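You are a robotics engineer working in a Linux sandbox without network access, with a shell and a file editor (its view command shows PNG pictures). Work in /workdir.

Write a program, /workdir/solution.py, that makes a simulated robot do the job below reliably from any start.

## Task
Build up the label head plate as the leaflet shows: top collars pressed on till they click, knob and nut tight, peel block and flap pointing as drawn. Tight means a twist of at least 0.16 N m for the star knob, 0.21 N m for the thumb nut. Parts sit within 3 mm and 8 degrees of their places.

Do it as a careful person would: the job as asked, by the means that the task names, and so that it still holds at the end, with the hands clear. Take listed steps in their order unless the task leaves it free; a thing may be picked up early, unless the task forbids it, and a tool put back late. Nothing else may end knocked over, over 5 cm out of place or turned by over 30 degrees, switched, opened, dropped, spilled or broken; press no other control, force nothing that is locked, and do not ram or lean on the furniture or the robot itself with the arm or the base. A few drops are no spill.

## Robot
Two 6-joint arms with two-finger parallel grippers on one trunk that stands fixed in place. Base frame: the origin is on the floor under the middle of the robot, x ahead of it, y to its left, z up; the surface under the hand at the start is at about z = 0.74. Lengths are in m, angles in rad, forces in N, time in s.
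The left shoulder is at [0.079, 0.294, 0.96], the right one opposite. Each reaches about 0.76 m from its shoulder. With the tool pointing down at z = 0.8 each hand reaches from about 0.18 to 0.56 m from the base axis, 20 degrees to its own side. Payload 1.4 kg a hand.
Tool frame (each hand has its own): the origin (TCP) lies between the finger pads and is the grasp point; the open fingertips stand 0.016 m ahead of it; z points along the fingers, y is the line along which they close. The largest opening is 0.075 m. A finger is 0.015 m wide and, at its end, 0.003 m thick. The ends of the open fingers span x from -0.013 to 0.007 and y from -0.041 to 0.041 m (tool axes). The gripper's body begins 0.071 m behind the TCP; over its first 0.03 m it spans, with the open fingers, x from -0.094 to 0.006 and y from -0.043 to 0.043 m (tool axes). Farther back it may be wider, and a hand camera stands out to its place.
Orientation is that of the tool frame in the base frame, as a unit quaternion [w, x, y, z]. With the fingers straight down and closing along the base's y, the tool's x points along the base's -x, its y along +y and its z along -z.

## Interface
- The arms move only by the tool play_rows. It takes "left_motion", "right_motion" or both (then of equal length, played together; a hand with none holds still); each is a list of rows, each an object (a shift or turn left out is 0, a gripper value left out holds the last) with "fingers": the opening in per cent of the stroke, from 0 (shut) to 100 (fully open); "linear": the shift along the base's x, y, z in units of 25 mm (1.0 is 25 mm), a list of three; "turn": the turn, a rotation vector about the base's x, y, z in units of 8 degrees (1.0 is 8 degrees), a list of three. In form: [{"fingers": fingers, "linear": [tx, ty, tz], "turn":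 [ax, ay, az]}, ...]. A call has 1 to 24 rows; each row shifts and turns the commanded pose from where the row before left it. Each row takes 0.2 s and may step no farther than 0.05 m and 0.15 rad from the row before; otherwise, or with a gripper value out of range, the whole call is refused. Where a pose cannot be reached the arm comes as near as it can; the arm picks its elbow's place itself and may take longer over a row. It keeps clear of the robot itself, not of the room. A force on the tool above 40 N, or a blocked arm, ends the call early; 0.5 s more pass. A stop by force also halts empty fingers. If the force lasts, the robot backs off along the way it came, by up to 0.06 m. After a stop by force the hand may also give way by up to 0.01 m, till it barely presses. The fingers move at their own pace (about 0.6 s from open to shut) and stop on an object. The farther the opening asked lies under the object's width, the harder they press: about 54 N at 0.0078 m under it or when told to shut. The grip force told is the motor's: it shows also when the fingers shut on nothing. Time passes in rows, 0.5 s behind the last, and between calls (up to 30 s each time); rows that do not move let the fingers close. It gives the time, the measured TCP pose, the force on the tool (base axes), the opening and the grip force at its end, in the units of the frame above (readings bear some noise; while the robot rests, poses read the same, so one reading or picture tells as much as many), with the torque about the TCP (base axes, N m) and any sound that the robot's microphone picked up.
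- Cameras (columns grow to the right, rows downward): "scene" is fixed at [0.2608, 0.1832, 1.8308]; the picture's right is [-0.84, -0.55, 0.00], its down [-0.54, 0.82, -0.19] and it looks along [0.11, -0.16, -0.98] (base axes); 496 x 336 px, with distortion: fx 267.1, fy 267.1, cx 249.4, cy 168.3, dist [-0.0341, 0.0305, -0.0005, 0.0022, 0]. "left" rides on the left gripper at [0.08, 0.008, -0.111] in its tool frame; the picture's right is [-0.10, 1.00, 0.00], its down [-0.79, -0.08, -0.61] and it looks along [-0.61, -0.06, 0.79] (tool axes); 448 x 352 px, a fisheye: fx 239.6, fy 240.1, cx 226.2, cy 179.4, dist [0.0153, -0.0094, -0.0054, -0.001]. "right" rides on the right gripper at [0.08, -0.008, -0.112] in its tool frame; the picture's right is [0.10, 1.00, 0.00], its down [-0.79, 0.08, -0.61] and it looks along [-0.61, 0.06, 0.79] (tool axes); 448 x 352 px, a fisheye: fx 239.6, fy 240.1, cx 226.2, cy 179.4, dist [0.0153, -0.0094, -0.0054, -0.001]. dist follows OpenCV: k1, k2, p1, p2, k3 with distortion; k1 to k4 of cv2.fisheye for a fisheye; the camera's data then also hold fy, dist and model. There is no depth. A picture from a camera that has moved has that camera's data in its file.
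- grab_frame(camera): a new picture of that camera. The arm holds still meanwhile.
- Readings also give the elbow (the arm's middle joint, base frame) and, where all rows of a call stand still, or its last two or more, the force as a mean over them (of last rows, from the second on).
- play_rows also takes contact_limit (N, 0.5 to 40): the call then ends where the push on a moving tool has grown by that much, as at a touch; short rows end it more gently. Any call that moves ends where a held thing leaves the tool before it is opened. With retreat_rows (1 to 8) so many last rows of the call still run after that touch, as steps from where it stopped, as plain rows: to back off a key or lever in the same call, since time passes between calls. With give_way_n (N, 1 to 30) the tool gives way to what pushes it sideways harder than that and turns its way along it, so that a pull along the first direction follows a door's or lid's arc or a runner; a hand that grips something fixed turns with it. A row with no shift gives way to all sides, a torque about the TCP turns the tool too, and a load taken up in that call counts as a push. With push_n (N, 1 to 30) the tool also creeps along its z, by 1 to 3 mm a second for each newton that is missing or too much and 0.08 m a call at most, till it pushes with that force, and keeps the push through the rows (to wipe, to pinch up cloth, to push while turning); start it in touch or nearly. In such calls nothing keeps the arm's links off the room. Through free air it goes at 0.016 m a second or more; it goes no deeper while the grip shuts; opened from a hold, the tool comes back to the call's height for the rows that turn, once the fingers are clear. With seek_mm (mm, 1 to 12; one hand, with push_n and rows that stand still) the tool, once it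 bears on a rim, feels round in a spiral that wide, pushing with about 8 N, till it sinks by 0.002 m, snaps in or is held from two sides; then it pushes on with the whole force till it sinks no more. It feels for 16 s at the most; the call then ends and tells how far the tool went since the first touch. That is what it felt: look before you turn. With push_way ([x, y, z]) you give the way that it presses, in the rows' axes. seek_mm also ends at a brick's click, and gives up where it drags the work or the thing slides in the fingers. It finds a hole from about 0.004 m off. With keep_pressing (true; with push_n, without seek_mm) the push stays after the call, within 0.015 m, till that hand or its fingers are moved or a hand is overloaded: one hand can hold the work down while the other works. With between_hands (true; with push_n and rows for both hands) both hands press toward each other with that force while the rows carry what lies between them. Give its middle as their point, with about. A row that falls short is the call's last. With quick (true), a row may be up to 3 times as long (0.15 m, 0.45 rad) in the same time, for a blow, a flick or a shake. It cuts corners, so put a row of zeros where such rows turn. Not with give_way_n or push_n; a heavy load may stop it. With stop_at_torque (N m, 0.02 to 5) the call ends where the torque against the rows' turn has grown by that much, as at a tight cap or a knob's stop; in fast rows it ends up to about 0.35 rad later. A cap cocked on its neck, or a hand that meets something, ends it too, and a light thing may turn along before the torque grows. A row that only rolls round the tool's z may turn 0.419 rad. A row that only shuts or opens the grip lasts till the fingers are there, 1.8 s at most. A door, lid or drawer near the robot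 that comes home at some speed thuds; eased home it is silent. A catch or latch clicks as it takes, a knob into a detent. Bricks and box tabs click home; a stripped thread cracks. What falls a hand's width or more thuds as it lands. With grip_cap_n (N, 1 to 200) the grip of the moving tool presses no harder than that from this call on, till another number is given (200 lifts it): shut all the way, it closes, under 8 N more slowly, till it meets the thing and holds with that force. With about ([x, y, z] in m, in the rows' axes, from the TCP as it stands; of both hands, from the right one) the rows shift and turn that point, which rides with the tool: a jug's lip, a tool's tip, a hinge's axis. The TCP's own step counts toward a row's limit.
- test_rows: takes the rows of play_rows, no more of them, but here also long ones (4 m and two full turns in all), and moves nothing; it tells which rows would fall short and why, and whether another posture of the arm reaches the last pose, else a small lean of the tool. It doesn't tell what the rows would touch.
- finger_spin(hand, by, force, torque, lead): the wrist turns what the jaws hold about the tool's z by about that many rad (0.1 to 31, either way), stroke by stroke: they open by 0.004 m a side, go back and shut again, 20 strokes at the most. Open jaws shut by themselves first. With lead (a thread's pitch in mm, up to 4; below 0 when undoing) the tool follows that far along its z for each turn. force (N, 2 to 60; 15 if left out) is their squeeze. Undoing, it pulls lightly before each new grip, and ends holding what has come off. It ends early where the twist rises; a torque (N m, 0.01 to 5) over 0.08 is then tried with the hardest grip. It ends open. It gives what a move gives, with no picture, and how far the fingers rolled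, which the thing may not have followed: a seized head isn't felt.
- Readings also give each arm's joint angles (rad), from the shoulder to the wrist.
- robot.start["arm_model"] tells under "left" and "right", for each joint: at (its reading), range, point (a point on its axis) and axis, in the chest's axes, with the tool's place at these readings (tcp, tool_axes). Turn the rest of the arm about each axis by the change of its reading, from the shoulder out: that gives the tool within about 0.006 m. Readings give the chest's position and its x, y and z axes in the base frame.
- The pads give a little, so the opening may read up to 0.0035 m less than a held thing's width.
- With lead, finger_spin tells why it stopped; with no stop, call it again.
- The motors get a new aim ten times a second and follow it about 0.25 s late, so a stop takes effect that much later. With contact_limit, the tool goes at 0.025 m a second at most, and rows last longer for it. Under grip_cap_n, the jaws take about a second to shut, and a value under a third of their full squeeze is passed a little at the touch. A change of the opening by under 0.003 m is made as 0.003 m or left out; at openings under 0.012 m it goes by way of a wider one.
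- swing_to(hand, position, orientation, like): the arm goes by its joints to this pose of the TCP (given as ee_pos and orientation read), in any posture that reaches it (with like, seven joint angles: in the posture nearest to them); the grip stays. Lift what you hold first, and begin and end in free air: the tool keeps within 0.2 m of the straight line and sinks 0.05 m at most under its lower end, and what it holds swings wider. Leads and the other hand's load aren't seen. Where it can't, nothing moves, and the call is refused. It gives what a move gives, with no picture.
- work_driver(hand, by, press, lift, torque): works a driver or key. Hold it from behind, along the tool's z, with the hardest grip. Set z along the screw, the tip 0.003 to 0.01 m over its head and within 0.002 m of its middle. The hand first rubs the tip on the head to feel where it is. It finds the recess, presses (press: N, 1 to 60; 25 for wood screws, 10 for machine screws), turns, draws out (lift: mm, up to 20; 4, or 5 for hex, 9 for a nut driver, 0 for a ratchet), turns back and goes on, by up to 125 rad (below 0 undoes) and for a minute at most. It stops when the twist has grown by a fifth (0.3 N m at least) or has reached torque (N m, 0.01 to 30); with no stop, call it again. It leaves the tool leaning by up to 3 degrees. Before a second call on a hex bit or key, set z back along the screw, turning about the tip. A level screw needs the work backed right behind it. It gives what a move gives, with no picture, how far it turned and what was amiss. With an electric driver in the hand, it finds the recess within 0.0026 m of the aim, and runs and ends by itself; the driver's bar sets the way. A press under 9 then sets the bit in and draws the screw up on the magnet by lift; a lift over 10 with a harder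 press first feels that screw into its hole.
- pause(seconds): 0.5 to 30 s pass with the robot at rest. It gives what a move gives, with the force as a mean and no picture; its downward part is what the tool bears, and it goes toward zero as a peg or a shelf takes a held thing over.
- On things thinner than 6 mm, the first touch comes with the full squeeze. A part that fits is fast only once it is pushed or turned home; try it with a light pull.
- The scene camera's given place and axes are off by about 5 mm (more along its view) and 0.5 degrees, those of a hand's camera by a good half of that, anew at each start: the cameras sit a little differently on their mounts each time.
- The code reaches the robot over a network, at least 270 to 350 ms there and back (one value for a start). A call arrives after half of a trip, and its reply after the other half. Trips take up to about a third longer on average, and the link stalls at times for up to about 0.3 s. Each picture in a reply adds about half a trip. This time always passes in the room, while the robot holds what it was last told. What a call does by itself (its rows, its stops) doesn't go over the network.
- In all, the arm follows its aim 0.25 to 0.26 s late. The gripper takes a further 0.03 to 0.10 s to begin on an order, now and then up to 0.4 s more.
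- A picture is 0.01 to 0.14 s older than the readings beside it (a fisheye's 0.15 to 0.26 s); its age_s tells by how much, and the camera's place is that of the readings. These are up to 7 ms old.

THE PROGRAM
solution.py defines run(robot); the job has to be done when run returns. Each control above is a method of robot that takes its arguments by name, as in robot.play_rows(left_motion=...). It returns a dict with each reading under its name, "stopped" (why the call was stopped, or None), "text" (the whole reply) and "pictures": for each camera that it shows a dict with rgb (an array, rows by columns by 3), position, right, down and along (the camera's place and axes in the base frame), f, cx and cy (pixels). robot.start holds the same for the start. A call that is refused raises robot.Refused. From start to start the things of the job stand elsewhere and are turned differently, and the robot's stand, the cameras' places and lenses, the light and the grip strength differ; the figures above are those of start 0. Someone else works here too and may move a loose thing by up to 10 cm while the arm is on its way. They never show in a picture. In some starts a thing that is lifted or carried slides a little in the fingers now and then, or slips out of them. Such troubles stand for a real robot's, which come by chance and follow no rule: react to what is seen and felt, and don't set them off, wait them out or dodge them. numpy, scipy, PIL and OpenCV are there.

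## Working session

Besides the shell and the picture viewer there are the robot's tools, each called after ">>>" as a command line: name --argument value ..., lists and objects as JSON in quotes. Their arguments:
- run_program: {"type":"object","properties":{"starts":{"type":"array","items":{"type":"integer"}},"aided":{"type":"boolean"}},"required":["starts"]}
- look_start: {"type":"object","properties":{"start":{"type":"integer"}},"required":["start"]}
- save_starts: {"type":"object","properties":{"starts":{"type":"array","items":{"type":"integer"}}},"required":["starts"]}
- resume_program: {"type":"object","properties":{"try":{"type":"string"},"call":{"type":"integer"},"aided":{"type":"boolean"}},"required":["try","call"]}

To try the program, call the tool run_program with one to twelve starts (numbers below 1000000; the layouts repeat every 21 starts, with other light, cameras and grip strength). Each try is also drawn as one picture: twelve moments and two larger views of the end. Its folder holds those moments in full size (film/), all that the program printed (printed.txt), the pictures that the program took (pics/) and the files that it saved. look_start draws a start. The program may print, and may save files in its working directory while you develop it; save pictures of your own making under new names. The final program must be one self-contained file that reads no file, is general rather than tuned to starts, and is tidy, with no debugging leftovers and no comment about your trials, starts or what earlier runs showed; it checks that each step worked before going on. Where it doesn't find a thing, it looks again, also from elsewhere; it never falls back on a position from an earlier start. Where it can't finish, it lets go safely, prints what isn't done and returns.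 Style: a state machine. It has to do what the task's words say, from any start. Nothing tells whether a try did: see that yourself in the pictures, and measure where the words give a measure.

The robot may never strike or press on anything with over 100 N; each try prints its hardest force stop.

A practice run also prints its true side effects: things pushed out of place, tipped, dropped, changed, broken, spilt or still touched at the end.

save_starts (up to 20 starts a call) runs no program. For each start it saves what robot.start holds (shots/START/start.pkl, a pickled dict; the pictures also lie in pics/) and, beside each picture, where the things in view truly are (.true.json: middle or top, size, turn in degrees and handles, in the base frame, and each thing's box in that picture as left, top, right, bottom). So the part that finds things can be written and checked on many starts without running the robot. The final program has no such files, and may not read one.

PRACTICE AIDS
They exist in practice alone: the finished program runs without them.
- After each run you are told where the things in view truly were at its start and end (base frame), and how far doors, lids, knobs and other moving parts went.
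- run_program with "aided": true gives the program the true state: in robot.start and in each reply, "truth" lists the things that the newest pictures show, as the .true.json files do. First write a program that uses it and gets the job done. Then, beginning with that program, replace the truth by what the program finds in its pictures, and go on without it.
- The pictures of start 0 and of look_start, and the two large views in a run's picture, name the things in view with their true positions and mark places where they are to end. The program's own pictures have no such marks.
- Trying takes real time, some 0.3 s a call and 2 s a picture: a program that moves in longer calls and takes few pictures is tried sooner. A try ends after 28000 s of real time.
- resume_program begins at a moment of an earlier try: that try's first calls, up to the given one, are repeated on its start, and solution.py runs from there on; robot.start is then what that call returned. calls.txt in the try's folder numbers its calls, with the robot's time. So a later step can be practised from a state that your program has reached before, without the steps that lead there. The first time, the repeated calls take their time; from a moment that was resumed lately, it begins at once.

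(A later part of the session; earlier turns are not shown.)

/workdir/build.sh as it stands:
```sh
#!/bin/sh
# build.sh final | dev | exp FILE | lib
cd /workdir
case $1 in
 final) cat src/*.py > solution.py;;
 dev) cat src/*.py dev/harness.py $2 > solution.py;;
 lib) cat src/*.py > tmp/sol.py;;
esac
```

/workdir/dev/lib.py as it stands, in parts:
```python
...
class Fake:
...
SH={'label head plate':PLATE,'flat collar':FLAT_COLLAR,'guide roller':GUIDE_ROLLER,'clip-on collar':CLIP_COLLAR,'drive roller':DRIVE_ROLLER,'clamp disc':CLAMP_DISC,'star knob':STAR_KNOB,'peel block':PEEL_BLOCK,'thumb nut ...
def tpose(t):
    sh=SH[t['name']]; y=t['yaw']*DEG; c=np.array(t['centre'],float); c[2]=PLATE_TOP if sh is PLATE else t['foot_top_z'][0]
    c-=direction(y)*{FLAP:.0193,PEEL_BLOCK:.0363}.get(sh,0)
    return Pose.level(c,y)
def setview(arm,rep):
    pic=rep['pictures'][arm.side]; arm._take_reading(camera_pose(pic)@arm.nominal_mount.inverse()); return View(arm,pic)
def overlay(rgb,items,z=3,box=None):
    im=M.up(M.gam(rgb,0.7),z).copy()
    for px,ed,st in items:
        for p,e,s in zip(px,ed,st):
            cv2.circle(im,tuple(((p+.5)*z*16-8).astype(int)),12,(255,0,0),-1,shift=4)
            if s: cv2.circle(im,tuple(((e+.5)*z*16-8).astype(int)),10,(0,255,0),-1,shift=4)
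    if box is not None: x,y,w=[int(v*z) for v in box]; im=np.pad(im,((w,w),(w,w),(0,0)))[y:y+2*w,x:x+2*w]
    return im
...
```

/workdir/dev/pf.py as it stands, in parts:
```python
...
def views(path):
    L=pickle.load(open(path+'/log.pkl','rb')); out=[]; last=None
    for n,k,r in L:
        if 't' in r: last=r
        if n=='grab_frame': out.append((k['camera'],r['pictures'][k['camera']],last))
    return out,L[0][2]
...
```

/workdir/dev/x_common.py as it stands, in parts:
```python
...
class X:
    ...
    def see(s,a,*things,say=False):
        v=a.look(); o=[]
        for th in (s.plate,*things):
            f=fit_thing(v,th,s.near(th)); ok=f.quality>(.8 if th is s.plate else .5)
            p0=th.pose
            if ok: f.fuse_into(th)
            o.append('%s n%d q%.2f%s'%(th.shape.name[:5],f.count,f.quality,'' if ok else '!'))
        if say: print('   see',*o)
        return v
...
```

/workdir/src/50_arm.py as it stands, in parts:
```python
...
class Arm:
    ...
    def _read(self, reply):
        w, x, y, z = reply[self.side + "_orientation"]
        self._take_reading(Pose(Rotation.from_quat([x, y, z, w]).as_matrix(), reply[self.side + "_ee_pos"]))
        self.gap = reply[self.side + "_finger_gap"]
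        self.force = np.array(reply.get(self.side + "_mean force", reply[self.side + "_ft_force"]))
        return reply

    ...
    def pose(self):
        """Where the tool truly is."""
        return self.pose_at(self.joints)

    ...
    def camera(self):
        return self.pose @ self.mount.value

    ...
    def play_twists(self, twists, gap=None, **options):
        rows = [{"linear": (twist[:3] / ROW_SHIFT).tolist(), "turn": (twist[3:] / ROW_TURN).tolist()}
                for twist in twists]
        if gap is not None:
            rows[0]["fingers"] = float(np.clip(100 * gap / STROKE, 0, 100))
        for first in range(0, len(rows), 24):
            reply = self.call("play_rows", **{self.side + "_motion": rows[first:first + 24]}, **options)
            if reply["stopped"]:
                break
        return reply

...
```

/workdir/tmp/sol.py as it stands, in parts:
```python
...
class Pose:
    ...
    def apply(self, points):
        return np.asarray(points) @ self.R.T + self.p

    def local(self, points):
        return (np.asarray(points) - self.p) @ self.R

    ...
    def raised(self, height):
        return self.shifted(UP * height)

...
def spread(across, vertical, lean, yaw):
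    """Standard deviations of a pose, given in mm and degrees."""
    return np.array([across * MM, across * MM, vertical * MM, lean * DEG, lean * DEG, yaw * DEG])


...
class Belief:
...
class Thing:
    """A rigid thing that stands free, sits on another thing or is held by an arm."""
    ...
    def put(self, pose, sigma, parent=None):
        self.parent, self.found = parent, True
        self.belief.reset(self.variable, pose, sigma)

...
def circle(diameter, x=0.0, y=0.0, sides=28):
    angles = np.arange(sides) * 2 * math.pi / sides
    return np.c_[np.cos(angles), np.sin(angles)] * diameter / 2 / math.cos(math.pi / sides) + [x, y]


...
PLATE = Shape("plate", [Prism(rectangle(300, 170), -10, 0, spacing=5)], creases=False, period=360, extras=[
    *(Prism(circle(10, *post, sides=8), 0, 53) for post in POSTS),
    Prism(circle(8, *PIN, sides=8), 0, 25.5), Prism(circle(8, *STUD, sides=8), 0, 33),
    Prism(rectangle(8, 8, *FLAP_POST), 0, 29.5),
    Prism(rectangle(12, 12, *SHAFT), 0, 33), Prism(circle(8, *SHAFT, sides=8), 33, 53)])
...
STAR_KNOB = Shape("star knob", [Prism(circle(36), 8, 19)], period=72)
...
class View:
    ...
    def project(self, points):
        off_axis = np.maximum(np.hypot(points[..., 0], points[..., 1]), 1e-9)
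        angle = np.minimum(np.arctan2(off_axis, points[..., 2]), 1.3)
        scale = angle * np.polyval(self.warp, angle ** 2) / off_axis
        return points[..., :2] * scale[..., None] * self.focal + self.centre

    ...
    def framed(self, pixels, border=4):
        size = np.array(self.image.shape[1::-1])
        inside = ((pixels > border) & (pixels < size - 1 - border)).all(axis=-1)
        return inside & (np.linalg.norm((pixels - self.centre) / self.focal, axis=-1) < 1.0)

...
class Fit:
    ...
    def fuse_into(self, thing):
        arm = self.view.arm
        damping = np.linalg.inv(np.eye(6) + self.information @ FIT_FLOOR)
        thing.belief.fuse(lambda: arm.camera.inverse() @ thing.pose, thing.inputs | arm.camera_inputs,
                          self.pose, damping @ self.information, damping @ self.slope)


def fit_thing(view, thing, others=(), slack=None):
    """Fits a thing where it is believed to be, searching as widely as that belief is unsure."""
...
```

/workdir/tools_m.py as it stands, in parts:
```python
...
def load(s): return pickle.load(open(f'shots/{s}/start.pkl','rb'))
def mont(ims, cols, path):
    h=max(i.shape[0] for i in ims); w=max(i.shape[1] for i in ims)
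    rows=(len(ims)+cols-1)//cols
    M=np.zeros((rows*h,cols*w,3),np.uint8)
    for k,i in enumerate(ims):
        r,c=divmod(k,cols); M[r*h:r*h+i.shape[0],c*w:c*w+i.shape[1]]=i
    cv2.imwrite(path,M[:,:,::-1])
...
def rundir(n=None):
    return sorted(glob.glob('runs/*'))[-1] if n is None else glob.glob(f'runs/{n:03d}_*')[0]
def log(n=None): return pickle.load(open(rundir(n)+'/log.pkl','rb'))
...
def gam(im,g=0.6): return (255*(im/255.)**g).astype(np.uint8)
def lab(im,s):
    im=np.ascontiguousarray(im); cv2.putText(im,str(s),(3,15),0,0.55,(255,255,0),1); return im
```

View /workdir/start0/pics/000_scene.png

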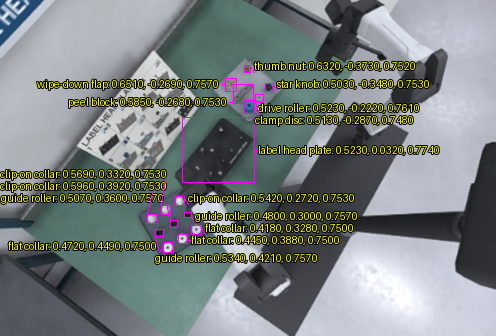

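```bash
cd /workdir; cat > tmp/v1.py <<'EOF'
exec(open('dev/lib.py').read())
L=M.log(17)
T=L[0][2]['truth']
for t in T: print(t)
pics=[(i,list(x[2]['pictures'].values())[0]) for i,x in enumerate(L) if x[0]=='grab_frame']
print([i for i,p in pics][:40])
ims=[M.lab(M.gam(p['rgb'],.7),i) for i,p in pics[8:28]]
M.mont(ims[:12],4,'tmp/a.png')
EOF
python3 tmp/v1.py
```

```text
{'name': 'label head plate', 'centre': [0.363, -0.194, 0.774], 'size': [0.3, 0.17, 0.068], 'yaw': -10.0, 'tilt': 0, 'foot_top_z': [0.74, 0.808]}
{'name': 'flat collar', 'centre': [0.375, 0.114, 0.75], 'size': [0.036, 0.036, 0.012], 'yaw': -71.0, 'tilt': 0, 'foot_top_z': [0.744, 0.756]}
{'name': 'guide roller', 'centre': [0.439, 0.136, 0.757], 'size': [0.023, 0.023, 0.026], 'yaw': -71.0, 'tilt': 0, 'foot_top_z': [0.744, 0.77]}
{'name': 'flat collar', 'centre': [0.396, 0.051, 0.75], 'size': [0.036, 0.036, 0.012], 'yaw': -71.0, 'tilt': 0, 'foot_top_z': [0.744, 0.756]}
{'name': 'guide roller', 'centre': [0.461, 0.074, 0.757], 'size': [0.023, 0.023, 0.026], 'yaw': -71.0, 'tilt': 0, 'foot_top_z': [0.744, 0.77]}
{'name': 'flat collar', 'centre': [0.418, -0.011, 0.75], 'size': [0.036, 0.036, 0.012], 'yaw': -71.0, 'tilt': 0, 'foot_top_z': [0.744, 0.756]}
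{'name': 'guide roller', 'centre': [0.482, 0.011, 0.757], 'size': [0.023, 0.023, 0.026], 'yaw': -71.0, 'tilt': 0, 'foot_top_z': [0.744, 0.77]}
{'name': 'drive roller', 'centre': [0.279, -0.466, 0.761], 'size': [0.044, 0.044, 0.034], 'yaw': -60.0, 'tilt': 0, 'foot_top_z': [0.744, 0.778]}
{'name': 'clamp disc', 'centre': [0.312, -0.523, 0.748], 'size': [0.034, 0.034, 0.009], 'yaw': -60.0, 'tilt': 0, 'foot_top_z': [0.744, 0.753]}
{'name': 'peel block', 'centre': [0.355, -0.463, 0.753], 'size': [0.107, 0.024, 0.018], 'yaw': -60.0, 'tilt': 0, 'foot_top_z': [0.744, 0.762]}
{'name': 'wipe-down flap', 'centre': [0.408, -0.422, 0.757], 'size': [0.061, 0.022, 0.026], 'yaw': -60.0, 'tilt': 0, 'foot_top_z': [0.744, 0.77]}
{'name': 'clip-on collar', 'centre': [0.503, 0.158, 0.753], 'size': [0.036, 0.036, 0.019], 'yaw': 19.0, 'tilt': 0, 'foot_top_z': [0.744, 0.763]}
{'name': 'clip-on collar', 'centre': [0.525, 0.096, 0.753], 'size': [0.036, 0.036, 0.019], 'yaw': 19.0, 'tilt': 0, 'foot_top_z': [0.744, 0.763]}
{'name': 'clip-on collar', 'centre': [0.547, 0.034, 0.753], 'size': [0.036, 0.036, 0.019], 'yaw': 19.0, 'tilt': 0, 'foot_top_z': [0.744, 0.763]}
{'name': 'star knob', 'centre': [0.343, -0.577, 0.753], 'size': [0.037, 0.035, 0.019], 'yaw': 30.0, 'tilt': 0, 'foot_top_z': [0.744, 0.763]}
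{'name': 'thumb nut', 'centre': [0.459, -0.514, 0.752], 'size': [0.028, 0.028, 0.016], 'yaw': 30.0, 'tilt': 0, 'foot_top_z': [0.744, 0.76]}
[3, 4, 6, 7, 9, 10, 13, 14, 16, 17, 19, 20, 22, 23, 25, 26, 28, 30, 32, 33, 35, 36, 38, 40, 41, 44, 45, 47, 49, 50, 53, 54, 56, 57, 59, 60, 63, 64, 66, 67]
```

View /workdir/tmp/a.png

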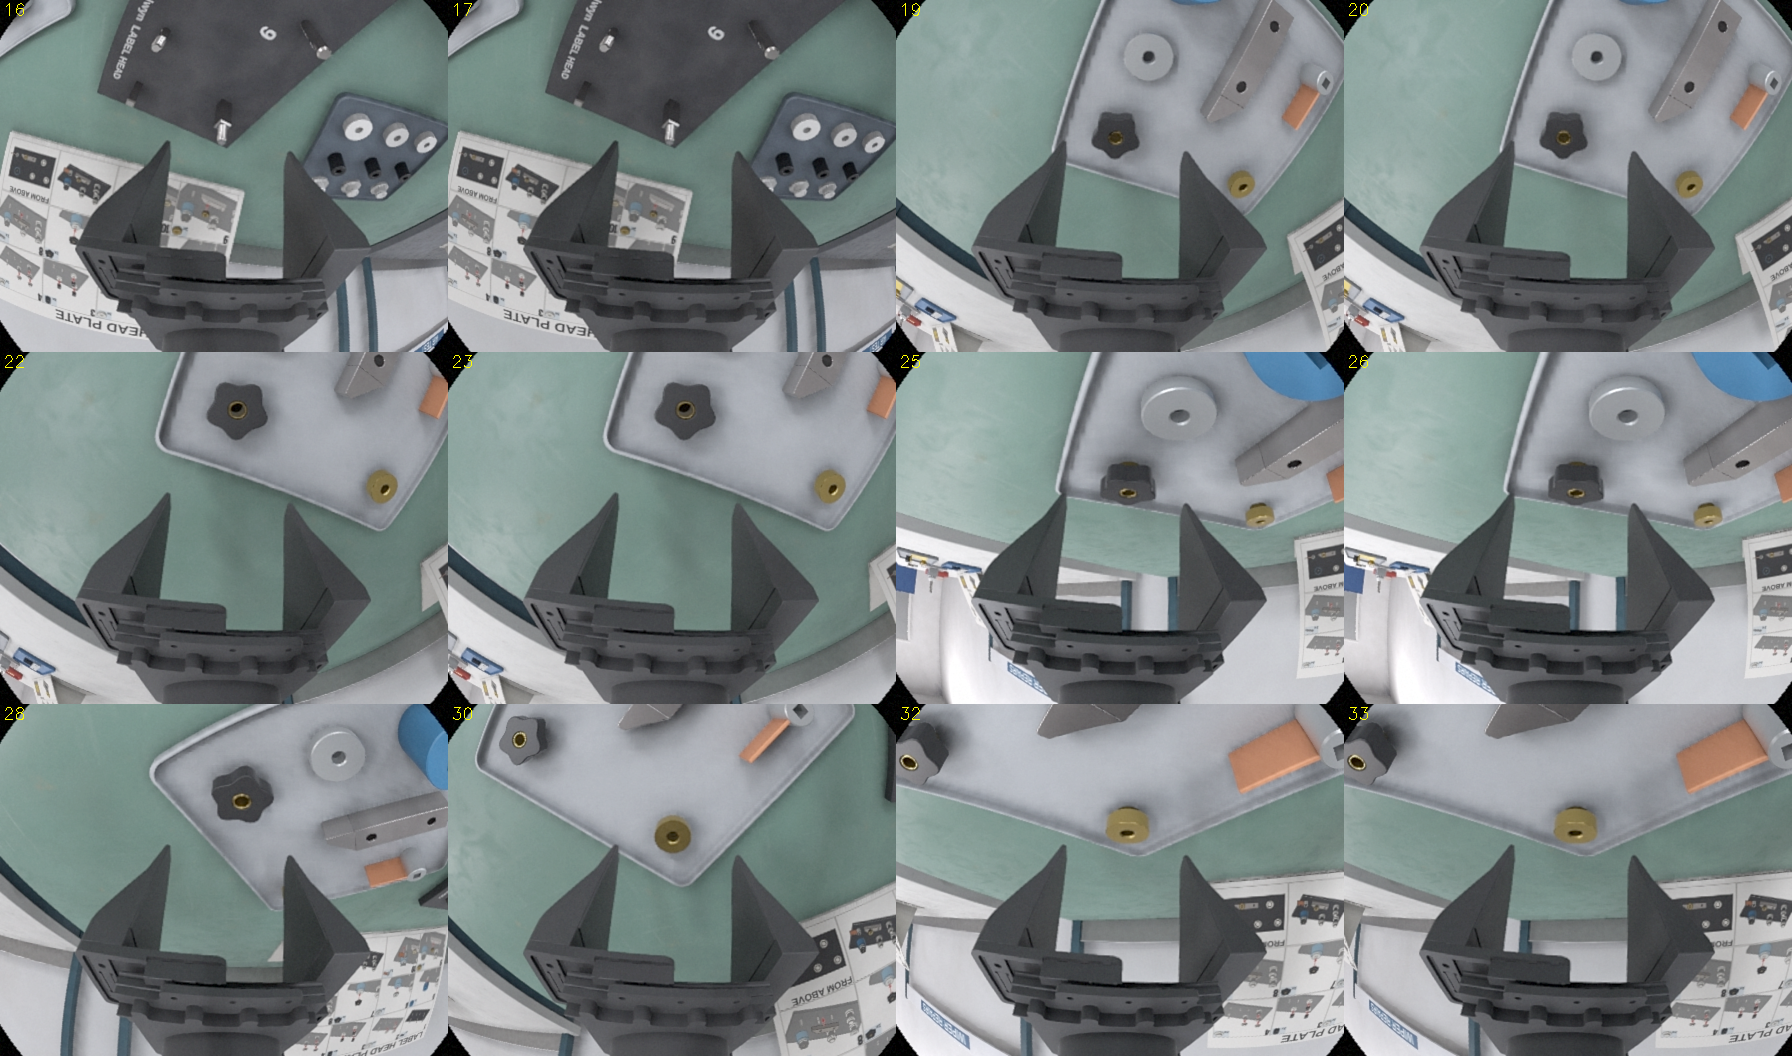

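```bash
cd /workdir; cat > dev/replay.py <<'EOF'
class Replay:
    def __init__(s,n,skip=(),sig=(1.5,1,.1,3)):
        s.L=M.log(n); st=s.L[0][2]; s.B=B=Belief(); s.arms={h:Arm(Fake(st),h,B) for h in('left','right')}; s.things=[]
        for t in st['truth']:
            if t['name'] in SH:
                sh=SH[t['name']]; th=Thing(sh,B); th.put(tpose(t),spread(1,.5,.1,.5) if sh is PLATE else spread(*sig)); s.things.append(th)
        s.plate=s.of(PLATE)[0]; s.skip=skip; s.i=0; s.views={}; s.fits={}
    def of(s,sh): return [t for t in s.things if t.shape is sh]
    def near(s,th): return [o for o in s.things if o is not th and (th is s.plate or o is s.plate or np.linalg.norm(o.pose.p-th.pose.p)<.15)]
    def until(s,end,say=False):
        while s.i<end:
            s.i+=1; n,k,r=s.L[s.i]
            if n!='grab_frame':
                for a in s.arms.values():
                    if a.side+'_orientation' in r: a._read(r)
                continue
            if s.i+1<len(s.L) and s.L[s.i+1][0]=='grab_frame' and s.L[s.i+1][1]==k: continue
            a=s.arms[k['camera']]; v=setview(a,r); o=[]
            for th in s.things:
                if th.shape in s.skip or not v.framed(v.project(a.camera.local(th.pose.p))) and th is not s.plate: continue
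                f=fit_thing(v,th,s.near(th)); ok=f.quality>(.8 if th is s.plate else .55)
                if ok: f.fuse_into(th)
                s.fits[s.i,th.shape.name]=f
                o.append('%s n%d q%.2f'%(th.shape.name[:5],f.count,f.quality))
            s.views[s.i]=(v,a.camera)
            if say: print(s.i,*o)
    def rect(s,i,pose,w,res):
        v,cam=s.views[i]; g=(np.arange(int(w/res))-int(w/res)//2)*res; X,Y=np.meshgrid(g,-g)
        px=v.project(cam.local(pose.apply(np.stack([X,Y,0*X],-1)))).astype(np.float32)
        return np.clip(cv2.remap(v.image,px,None,cv2.INTER_CUBIC),0,255).astype(np.uint8)
EOF
cat > tmp/v2.py <<'EOF'
exec(open('dev/lib.py').read()); exec(open('dev/replay.py').read())
R=Replay(17,skip=(STAR_KNOB,)); R.until(38,True)
k=R.of(STAR_KNOB)[0].pose
ims=[]
for i in (20,23,26,28,30,33,36,38):
  if i in R.views:
    im=M.gam(R.rect(i,k.raised(.019),.06,.0001),.55).copy()
    for r in (5,10,15,20): cv2.circle(im,(300,300),r*10,(255,0,0),1)
    ims.append(M.lab(im,i))
M.mont(ims[:6],3,'tmp/a.png')
EOF
python3 tmp/v2.py
```

```text
4 plate n132 q1.00 flat  n106 q0.94 guide n75 q0.81 flat  n108 q0.91 guide n74 q0.85 flat  n108 q1.00 guide n0 q0.00 flap n122 q0.80 clip- n81 q0.62 clip- n0 q0.00 clip- n0 q0.00
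7 plate n125 q1.00 flat  n108 q0.94 guide n0 q0.00 flat  n0 q0.00 guide n0 q0.00 flat  n0 q0.00 guide n0 q0.00 drive n47 q0.98 peel  n184 q0.87 flap n123 q0.82 clip- n0 q0.00 clip- n0 q0.00 clip- n0 q0.00 thumb n43 q0.67
10 plate n117 q1.00 flat  n108 q0.97 guide n16 q1.00 flat  n106 q0.94 guide n76 q0.82 flat  n108 q0.96 guide n38 q0.87 clip- n0 q0.00 clip- n43 q0.65 clip- n0 q0.00
14 plate n108 q1.00 flat  n57 q0.91 guide n49 q0.82 drive n134 q0.96 clamp n97 q0.94 peel  n189 q0.89 flap n121 q0.77 clip- n57 q0.75 thumb n10 q0.00
17 plate n105 q0.97 flat  n106 q0.99 guide n76 q0.82 flat  n106 q0.98 guide n75 q0.77 flat  n106 q0.98 guide n75 q0.85 clip- n123 q0.74 clip- n126 q0.72 clip- n25 q0.88
20 plate n0 q0.00 clamp n96 q1.00 peel  n175 q0.83 flap n121 q0.75 thumb n56 q0.91
23 plate n0 q0.00 thumb n63 q0.86
26 plate n0 q0.00 clamp n102 q0.77 thumb n78 q0.72
28 plate n28 q1.00 clamp n102 q0.31 peel  n173 q0.93 flap n121 q0.69 thumb n0 q0.00
30 plate n6 q0.00 flap n92 q0.93 thumb n62 q0.89
33 plate n0 q0.00 thumb n72 q0.69
36 plate n48 q1.00 flap n117 q0.63 thumb n62 q0.69
38 plate n8 q0.00 drive n122 q0.92 clamp n102 q0.79 peel  n167 q0.86 flap n131 q0.84 thumb n0 q0.00
```

View /workdir/tmp/a.png

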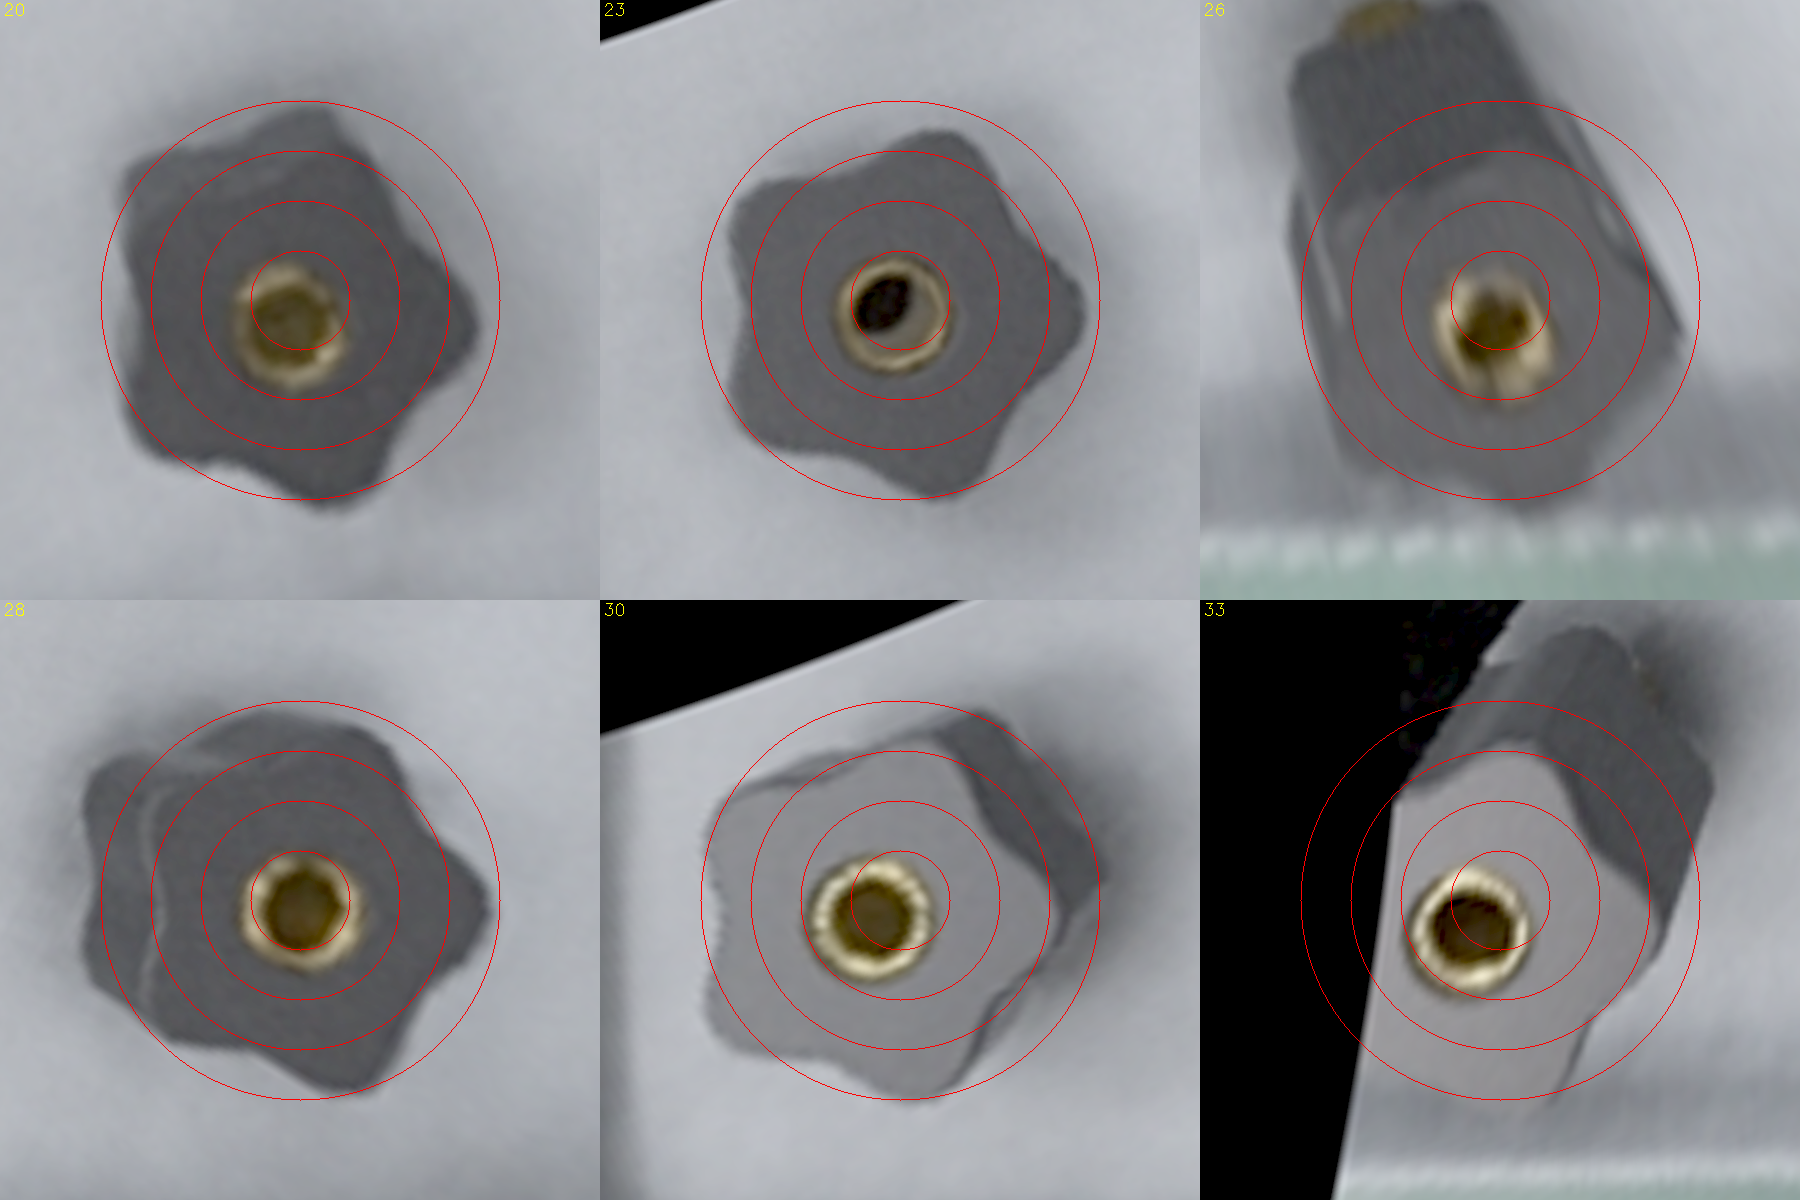

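```bash
cd /workdir; cat > tmp/v3.py <<'EOF'
exec(open('dev/lib.py').read())
L=M.log(17); F=pickle.load(open(M.rundir(17)+'/fits.pkl','rb'))
# pictures following a wobble call
idx=[i for i in range(1,len(L)) if L[i][0]=='grab_frame' and L[i-1][0]=='play_rows' and len(L[i-1][1]['right_motion'])>=1]
seen=[float(l.split('seen')[1].replace('[',' ').replace(']',' ').split()[2]) for l in open(M.rundir(17)+'/printed.txt') if l[0]=='S']
fitted={f[0] for f in F}
out=[]
i=60
while i<len(L):
    if L[i][0]=='grab_frame' and (i+1==len(L) or L[i+1][0]!='grab_frame') and i not in fitted:
        t=[t for t in L[i][2]['truth'] if 'disc' in t['name']][0]; p=[t for t in L[i][2]['truth'] if 'plate' in t['name']][0]
        out.append((i,t['centre'],t['foot_top_z'],t['tilt'],p['centre'],p['yaw']))
    i+=1
print(len(out),len(seen))
for o,s in zip(out,seen): print(o,s)
print(np.mean([o[1][2]*1e3-4.5-755-s for o,s in zip(out,seen)]))
print(tpose([t for t in L[0][2]['truth'] if 'plate' in t['name']][0]).apply([.092,.042,0]))
ims=[]
for i in [f[0] for f in F if f[1]=='clamp disc'][:12]:
    it=[(f[2],f[3],f[4]) for f in F if f[0]==i]; c=[f[2] for f in F if f[0]==i and f[1]=='clamp disc'][0].mean(0)
    ims.append(M.lab(overlay(list(L[i][2]['pictures'].values())[0]['rgb'],it,5,(c[0],c[1],50)),i))
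M.mont(ims,4,'tmp/a.png')
EOF
python3 tmp/v3.py
```

```text
30 30
(70, [0.461, -0.169, 0.808], [0.803, 0.813], 2, [0.363, -0.194, 0.774], -10.0) 46.82
(80, [0.461, -0.169, 0.811], [0.805, 0.816], 2, [0.363, -0.194, 0.774], -10.0) 49.18
(89, [0.461, -0.169, 0.811], [0.805, 0.816], 2, [0.363, -0.194, 0.774], -10.0) 49.15
(99, [0.46, -0.169, 0.811], [0.806, 0.816], 2, [0.363, -0.194, 0.774], -10.0) 49.62
(108, [0.461, -0.17, 0.81], [0.804, 0.815], 2, [0.363, -0.194, 0.774], -10.0) 48.35
(117, [0.46, -0.17, 0.811], [0.806, 0.817], 2, [0.363, -0.194, 0.774], -10.0) 49.77
(126, [0.461, -0.17, 0.81], [0.805, 0.815], 2, [0.363, -0.194, 0.774], -10.0) 48.74
(136, [0.461, -0.17, 0.808], [0.803, 0.814], 2, [0.363, -0.194, 0.774], -10.0) 46.87
(146, [0.461, -0.17, 0.811], [0.806, 0.816], 2, [0.363, -0.194, 0.774], -10.0) 49.59
(156, [0.461, -0.17, 0.808], [0.802, 0.813], 2, [0.363, -0.194, 0.774], -10.0) 46.5
(166, [0.461, -0.17, 0.809], [0.804, 0.815], 2, [0.363, -0.194, 0.774], -10.0) 48.0
(176, [0.461, -0.17, 0.808], [0.803, 0.813], 2, [0.363, -0.194, 0.774], -10.0) 46.66
(184, [0.461, -0.17, 0.808], [0.803, 0.813], 2, [0.363, -0.194, 0.774], -10.0) 46.55
(193, [0.461, -0.17, 0.807], [0.802, 0.813], 2, [0.363, -0.194, 0.774], -10.0) 46.15
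(203, [0.461, -0.17, 0.807], [0.802, 0.812], 2, [0.363, -0.194, 0.774], -10.0) 45.7
(213, [0.461, -0.17, 0.809], [0.804, 0.815], 2, [0.363, -0.194, 0.774], -10.0) 47.84
(223, [0.461, -0.17, 0.807], [0.802, 0.813], 2, [0.363, -0.194, 0.774], -10.0) 46.16
(233, [0.461, -0.17, 0.809], [0.803, 0.814], 2, [0.363, -0.194, 0.774], -10.0) 47.33
(243, [0.461, -0.17, 0.81], [0.805, 0.815], 2, [0.363, -0.194, 0.774], -10.0) 48.46
(253, [0.461, -0.17, 0.807], [0.801, 0.812], 2, [0.363, -0.194, 0.774], -10.0) 45.16
(262, [0.461, -0.169, 0.808], [0.802, 0.813], 2, [0.363, -0.194, 0.774], -10.0) 46.32
(271, [0.461, -0.17, 0.804], [0.798, 0.809], 2, [0.363, -0.194, 0.774], -10.0) 42.4
(281, [0.461, -0.17, 0.805], [0.8, 0.81], 2, [0.363, -0.194, 0.774], -10.0) 43.52
(290, [0.461, -0.17, 0.808], [0.803, 0.813], 2, [0.363, -0.194, 0.774], -10.0) 46.36
(300, [0.461, -0.17, 0.804], [0.799, 0.809], 2, [0.363, -0.194, 0.774], -10.0) 42.81
(309, [0.461, -0.169, 0.805], [0.8, 0.811], 2, [0.363, -0.194, 0.774], -10.0) 44.03
(319, [0.461, -0.169, 0.806], [0.801, 0.811], 2, [0.363, -0.194, 0.774], -10.0) 44.81
(329, [0.461, -0.17, 0.808], [0.803, 0.813], 2, [0.363, -0.194, 0.774], -10.0) 46.28
(339, [0.461, -0.17, 0.804], [0.799, 0.809], 2, [0.363, -0.194, 0.774], -10.0) 42.75
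(349, [0.461, -0.17, 0.806], [0.801, 0.811], 2, [0.363, -0.194, 0.774], -10.0) 44.96
1.8719999999999999
[ 0.46 -0.17  0.76]
```

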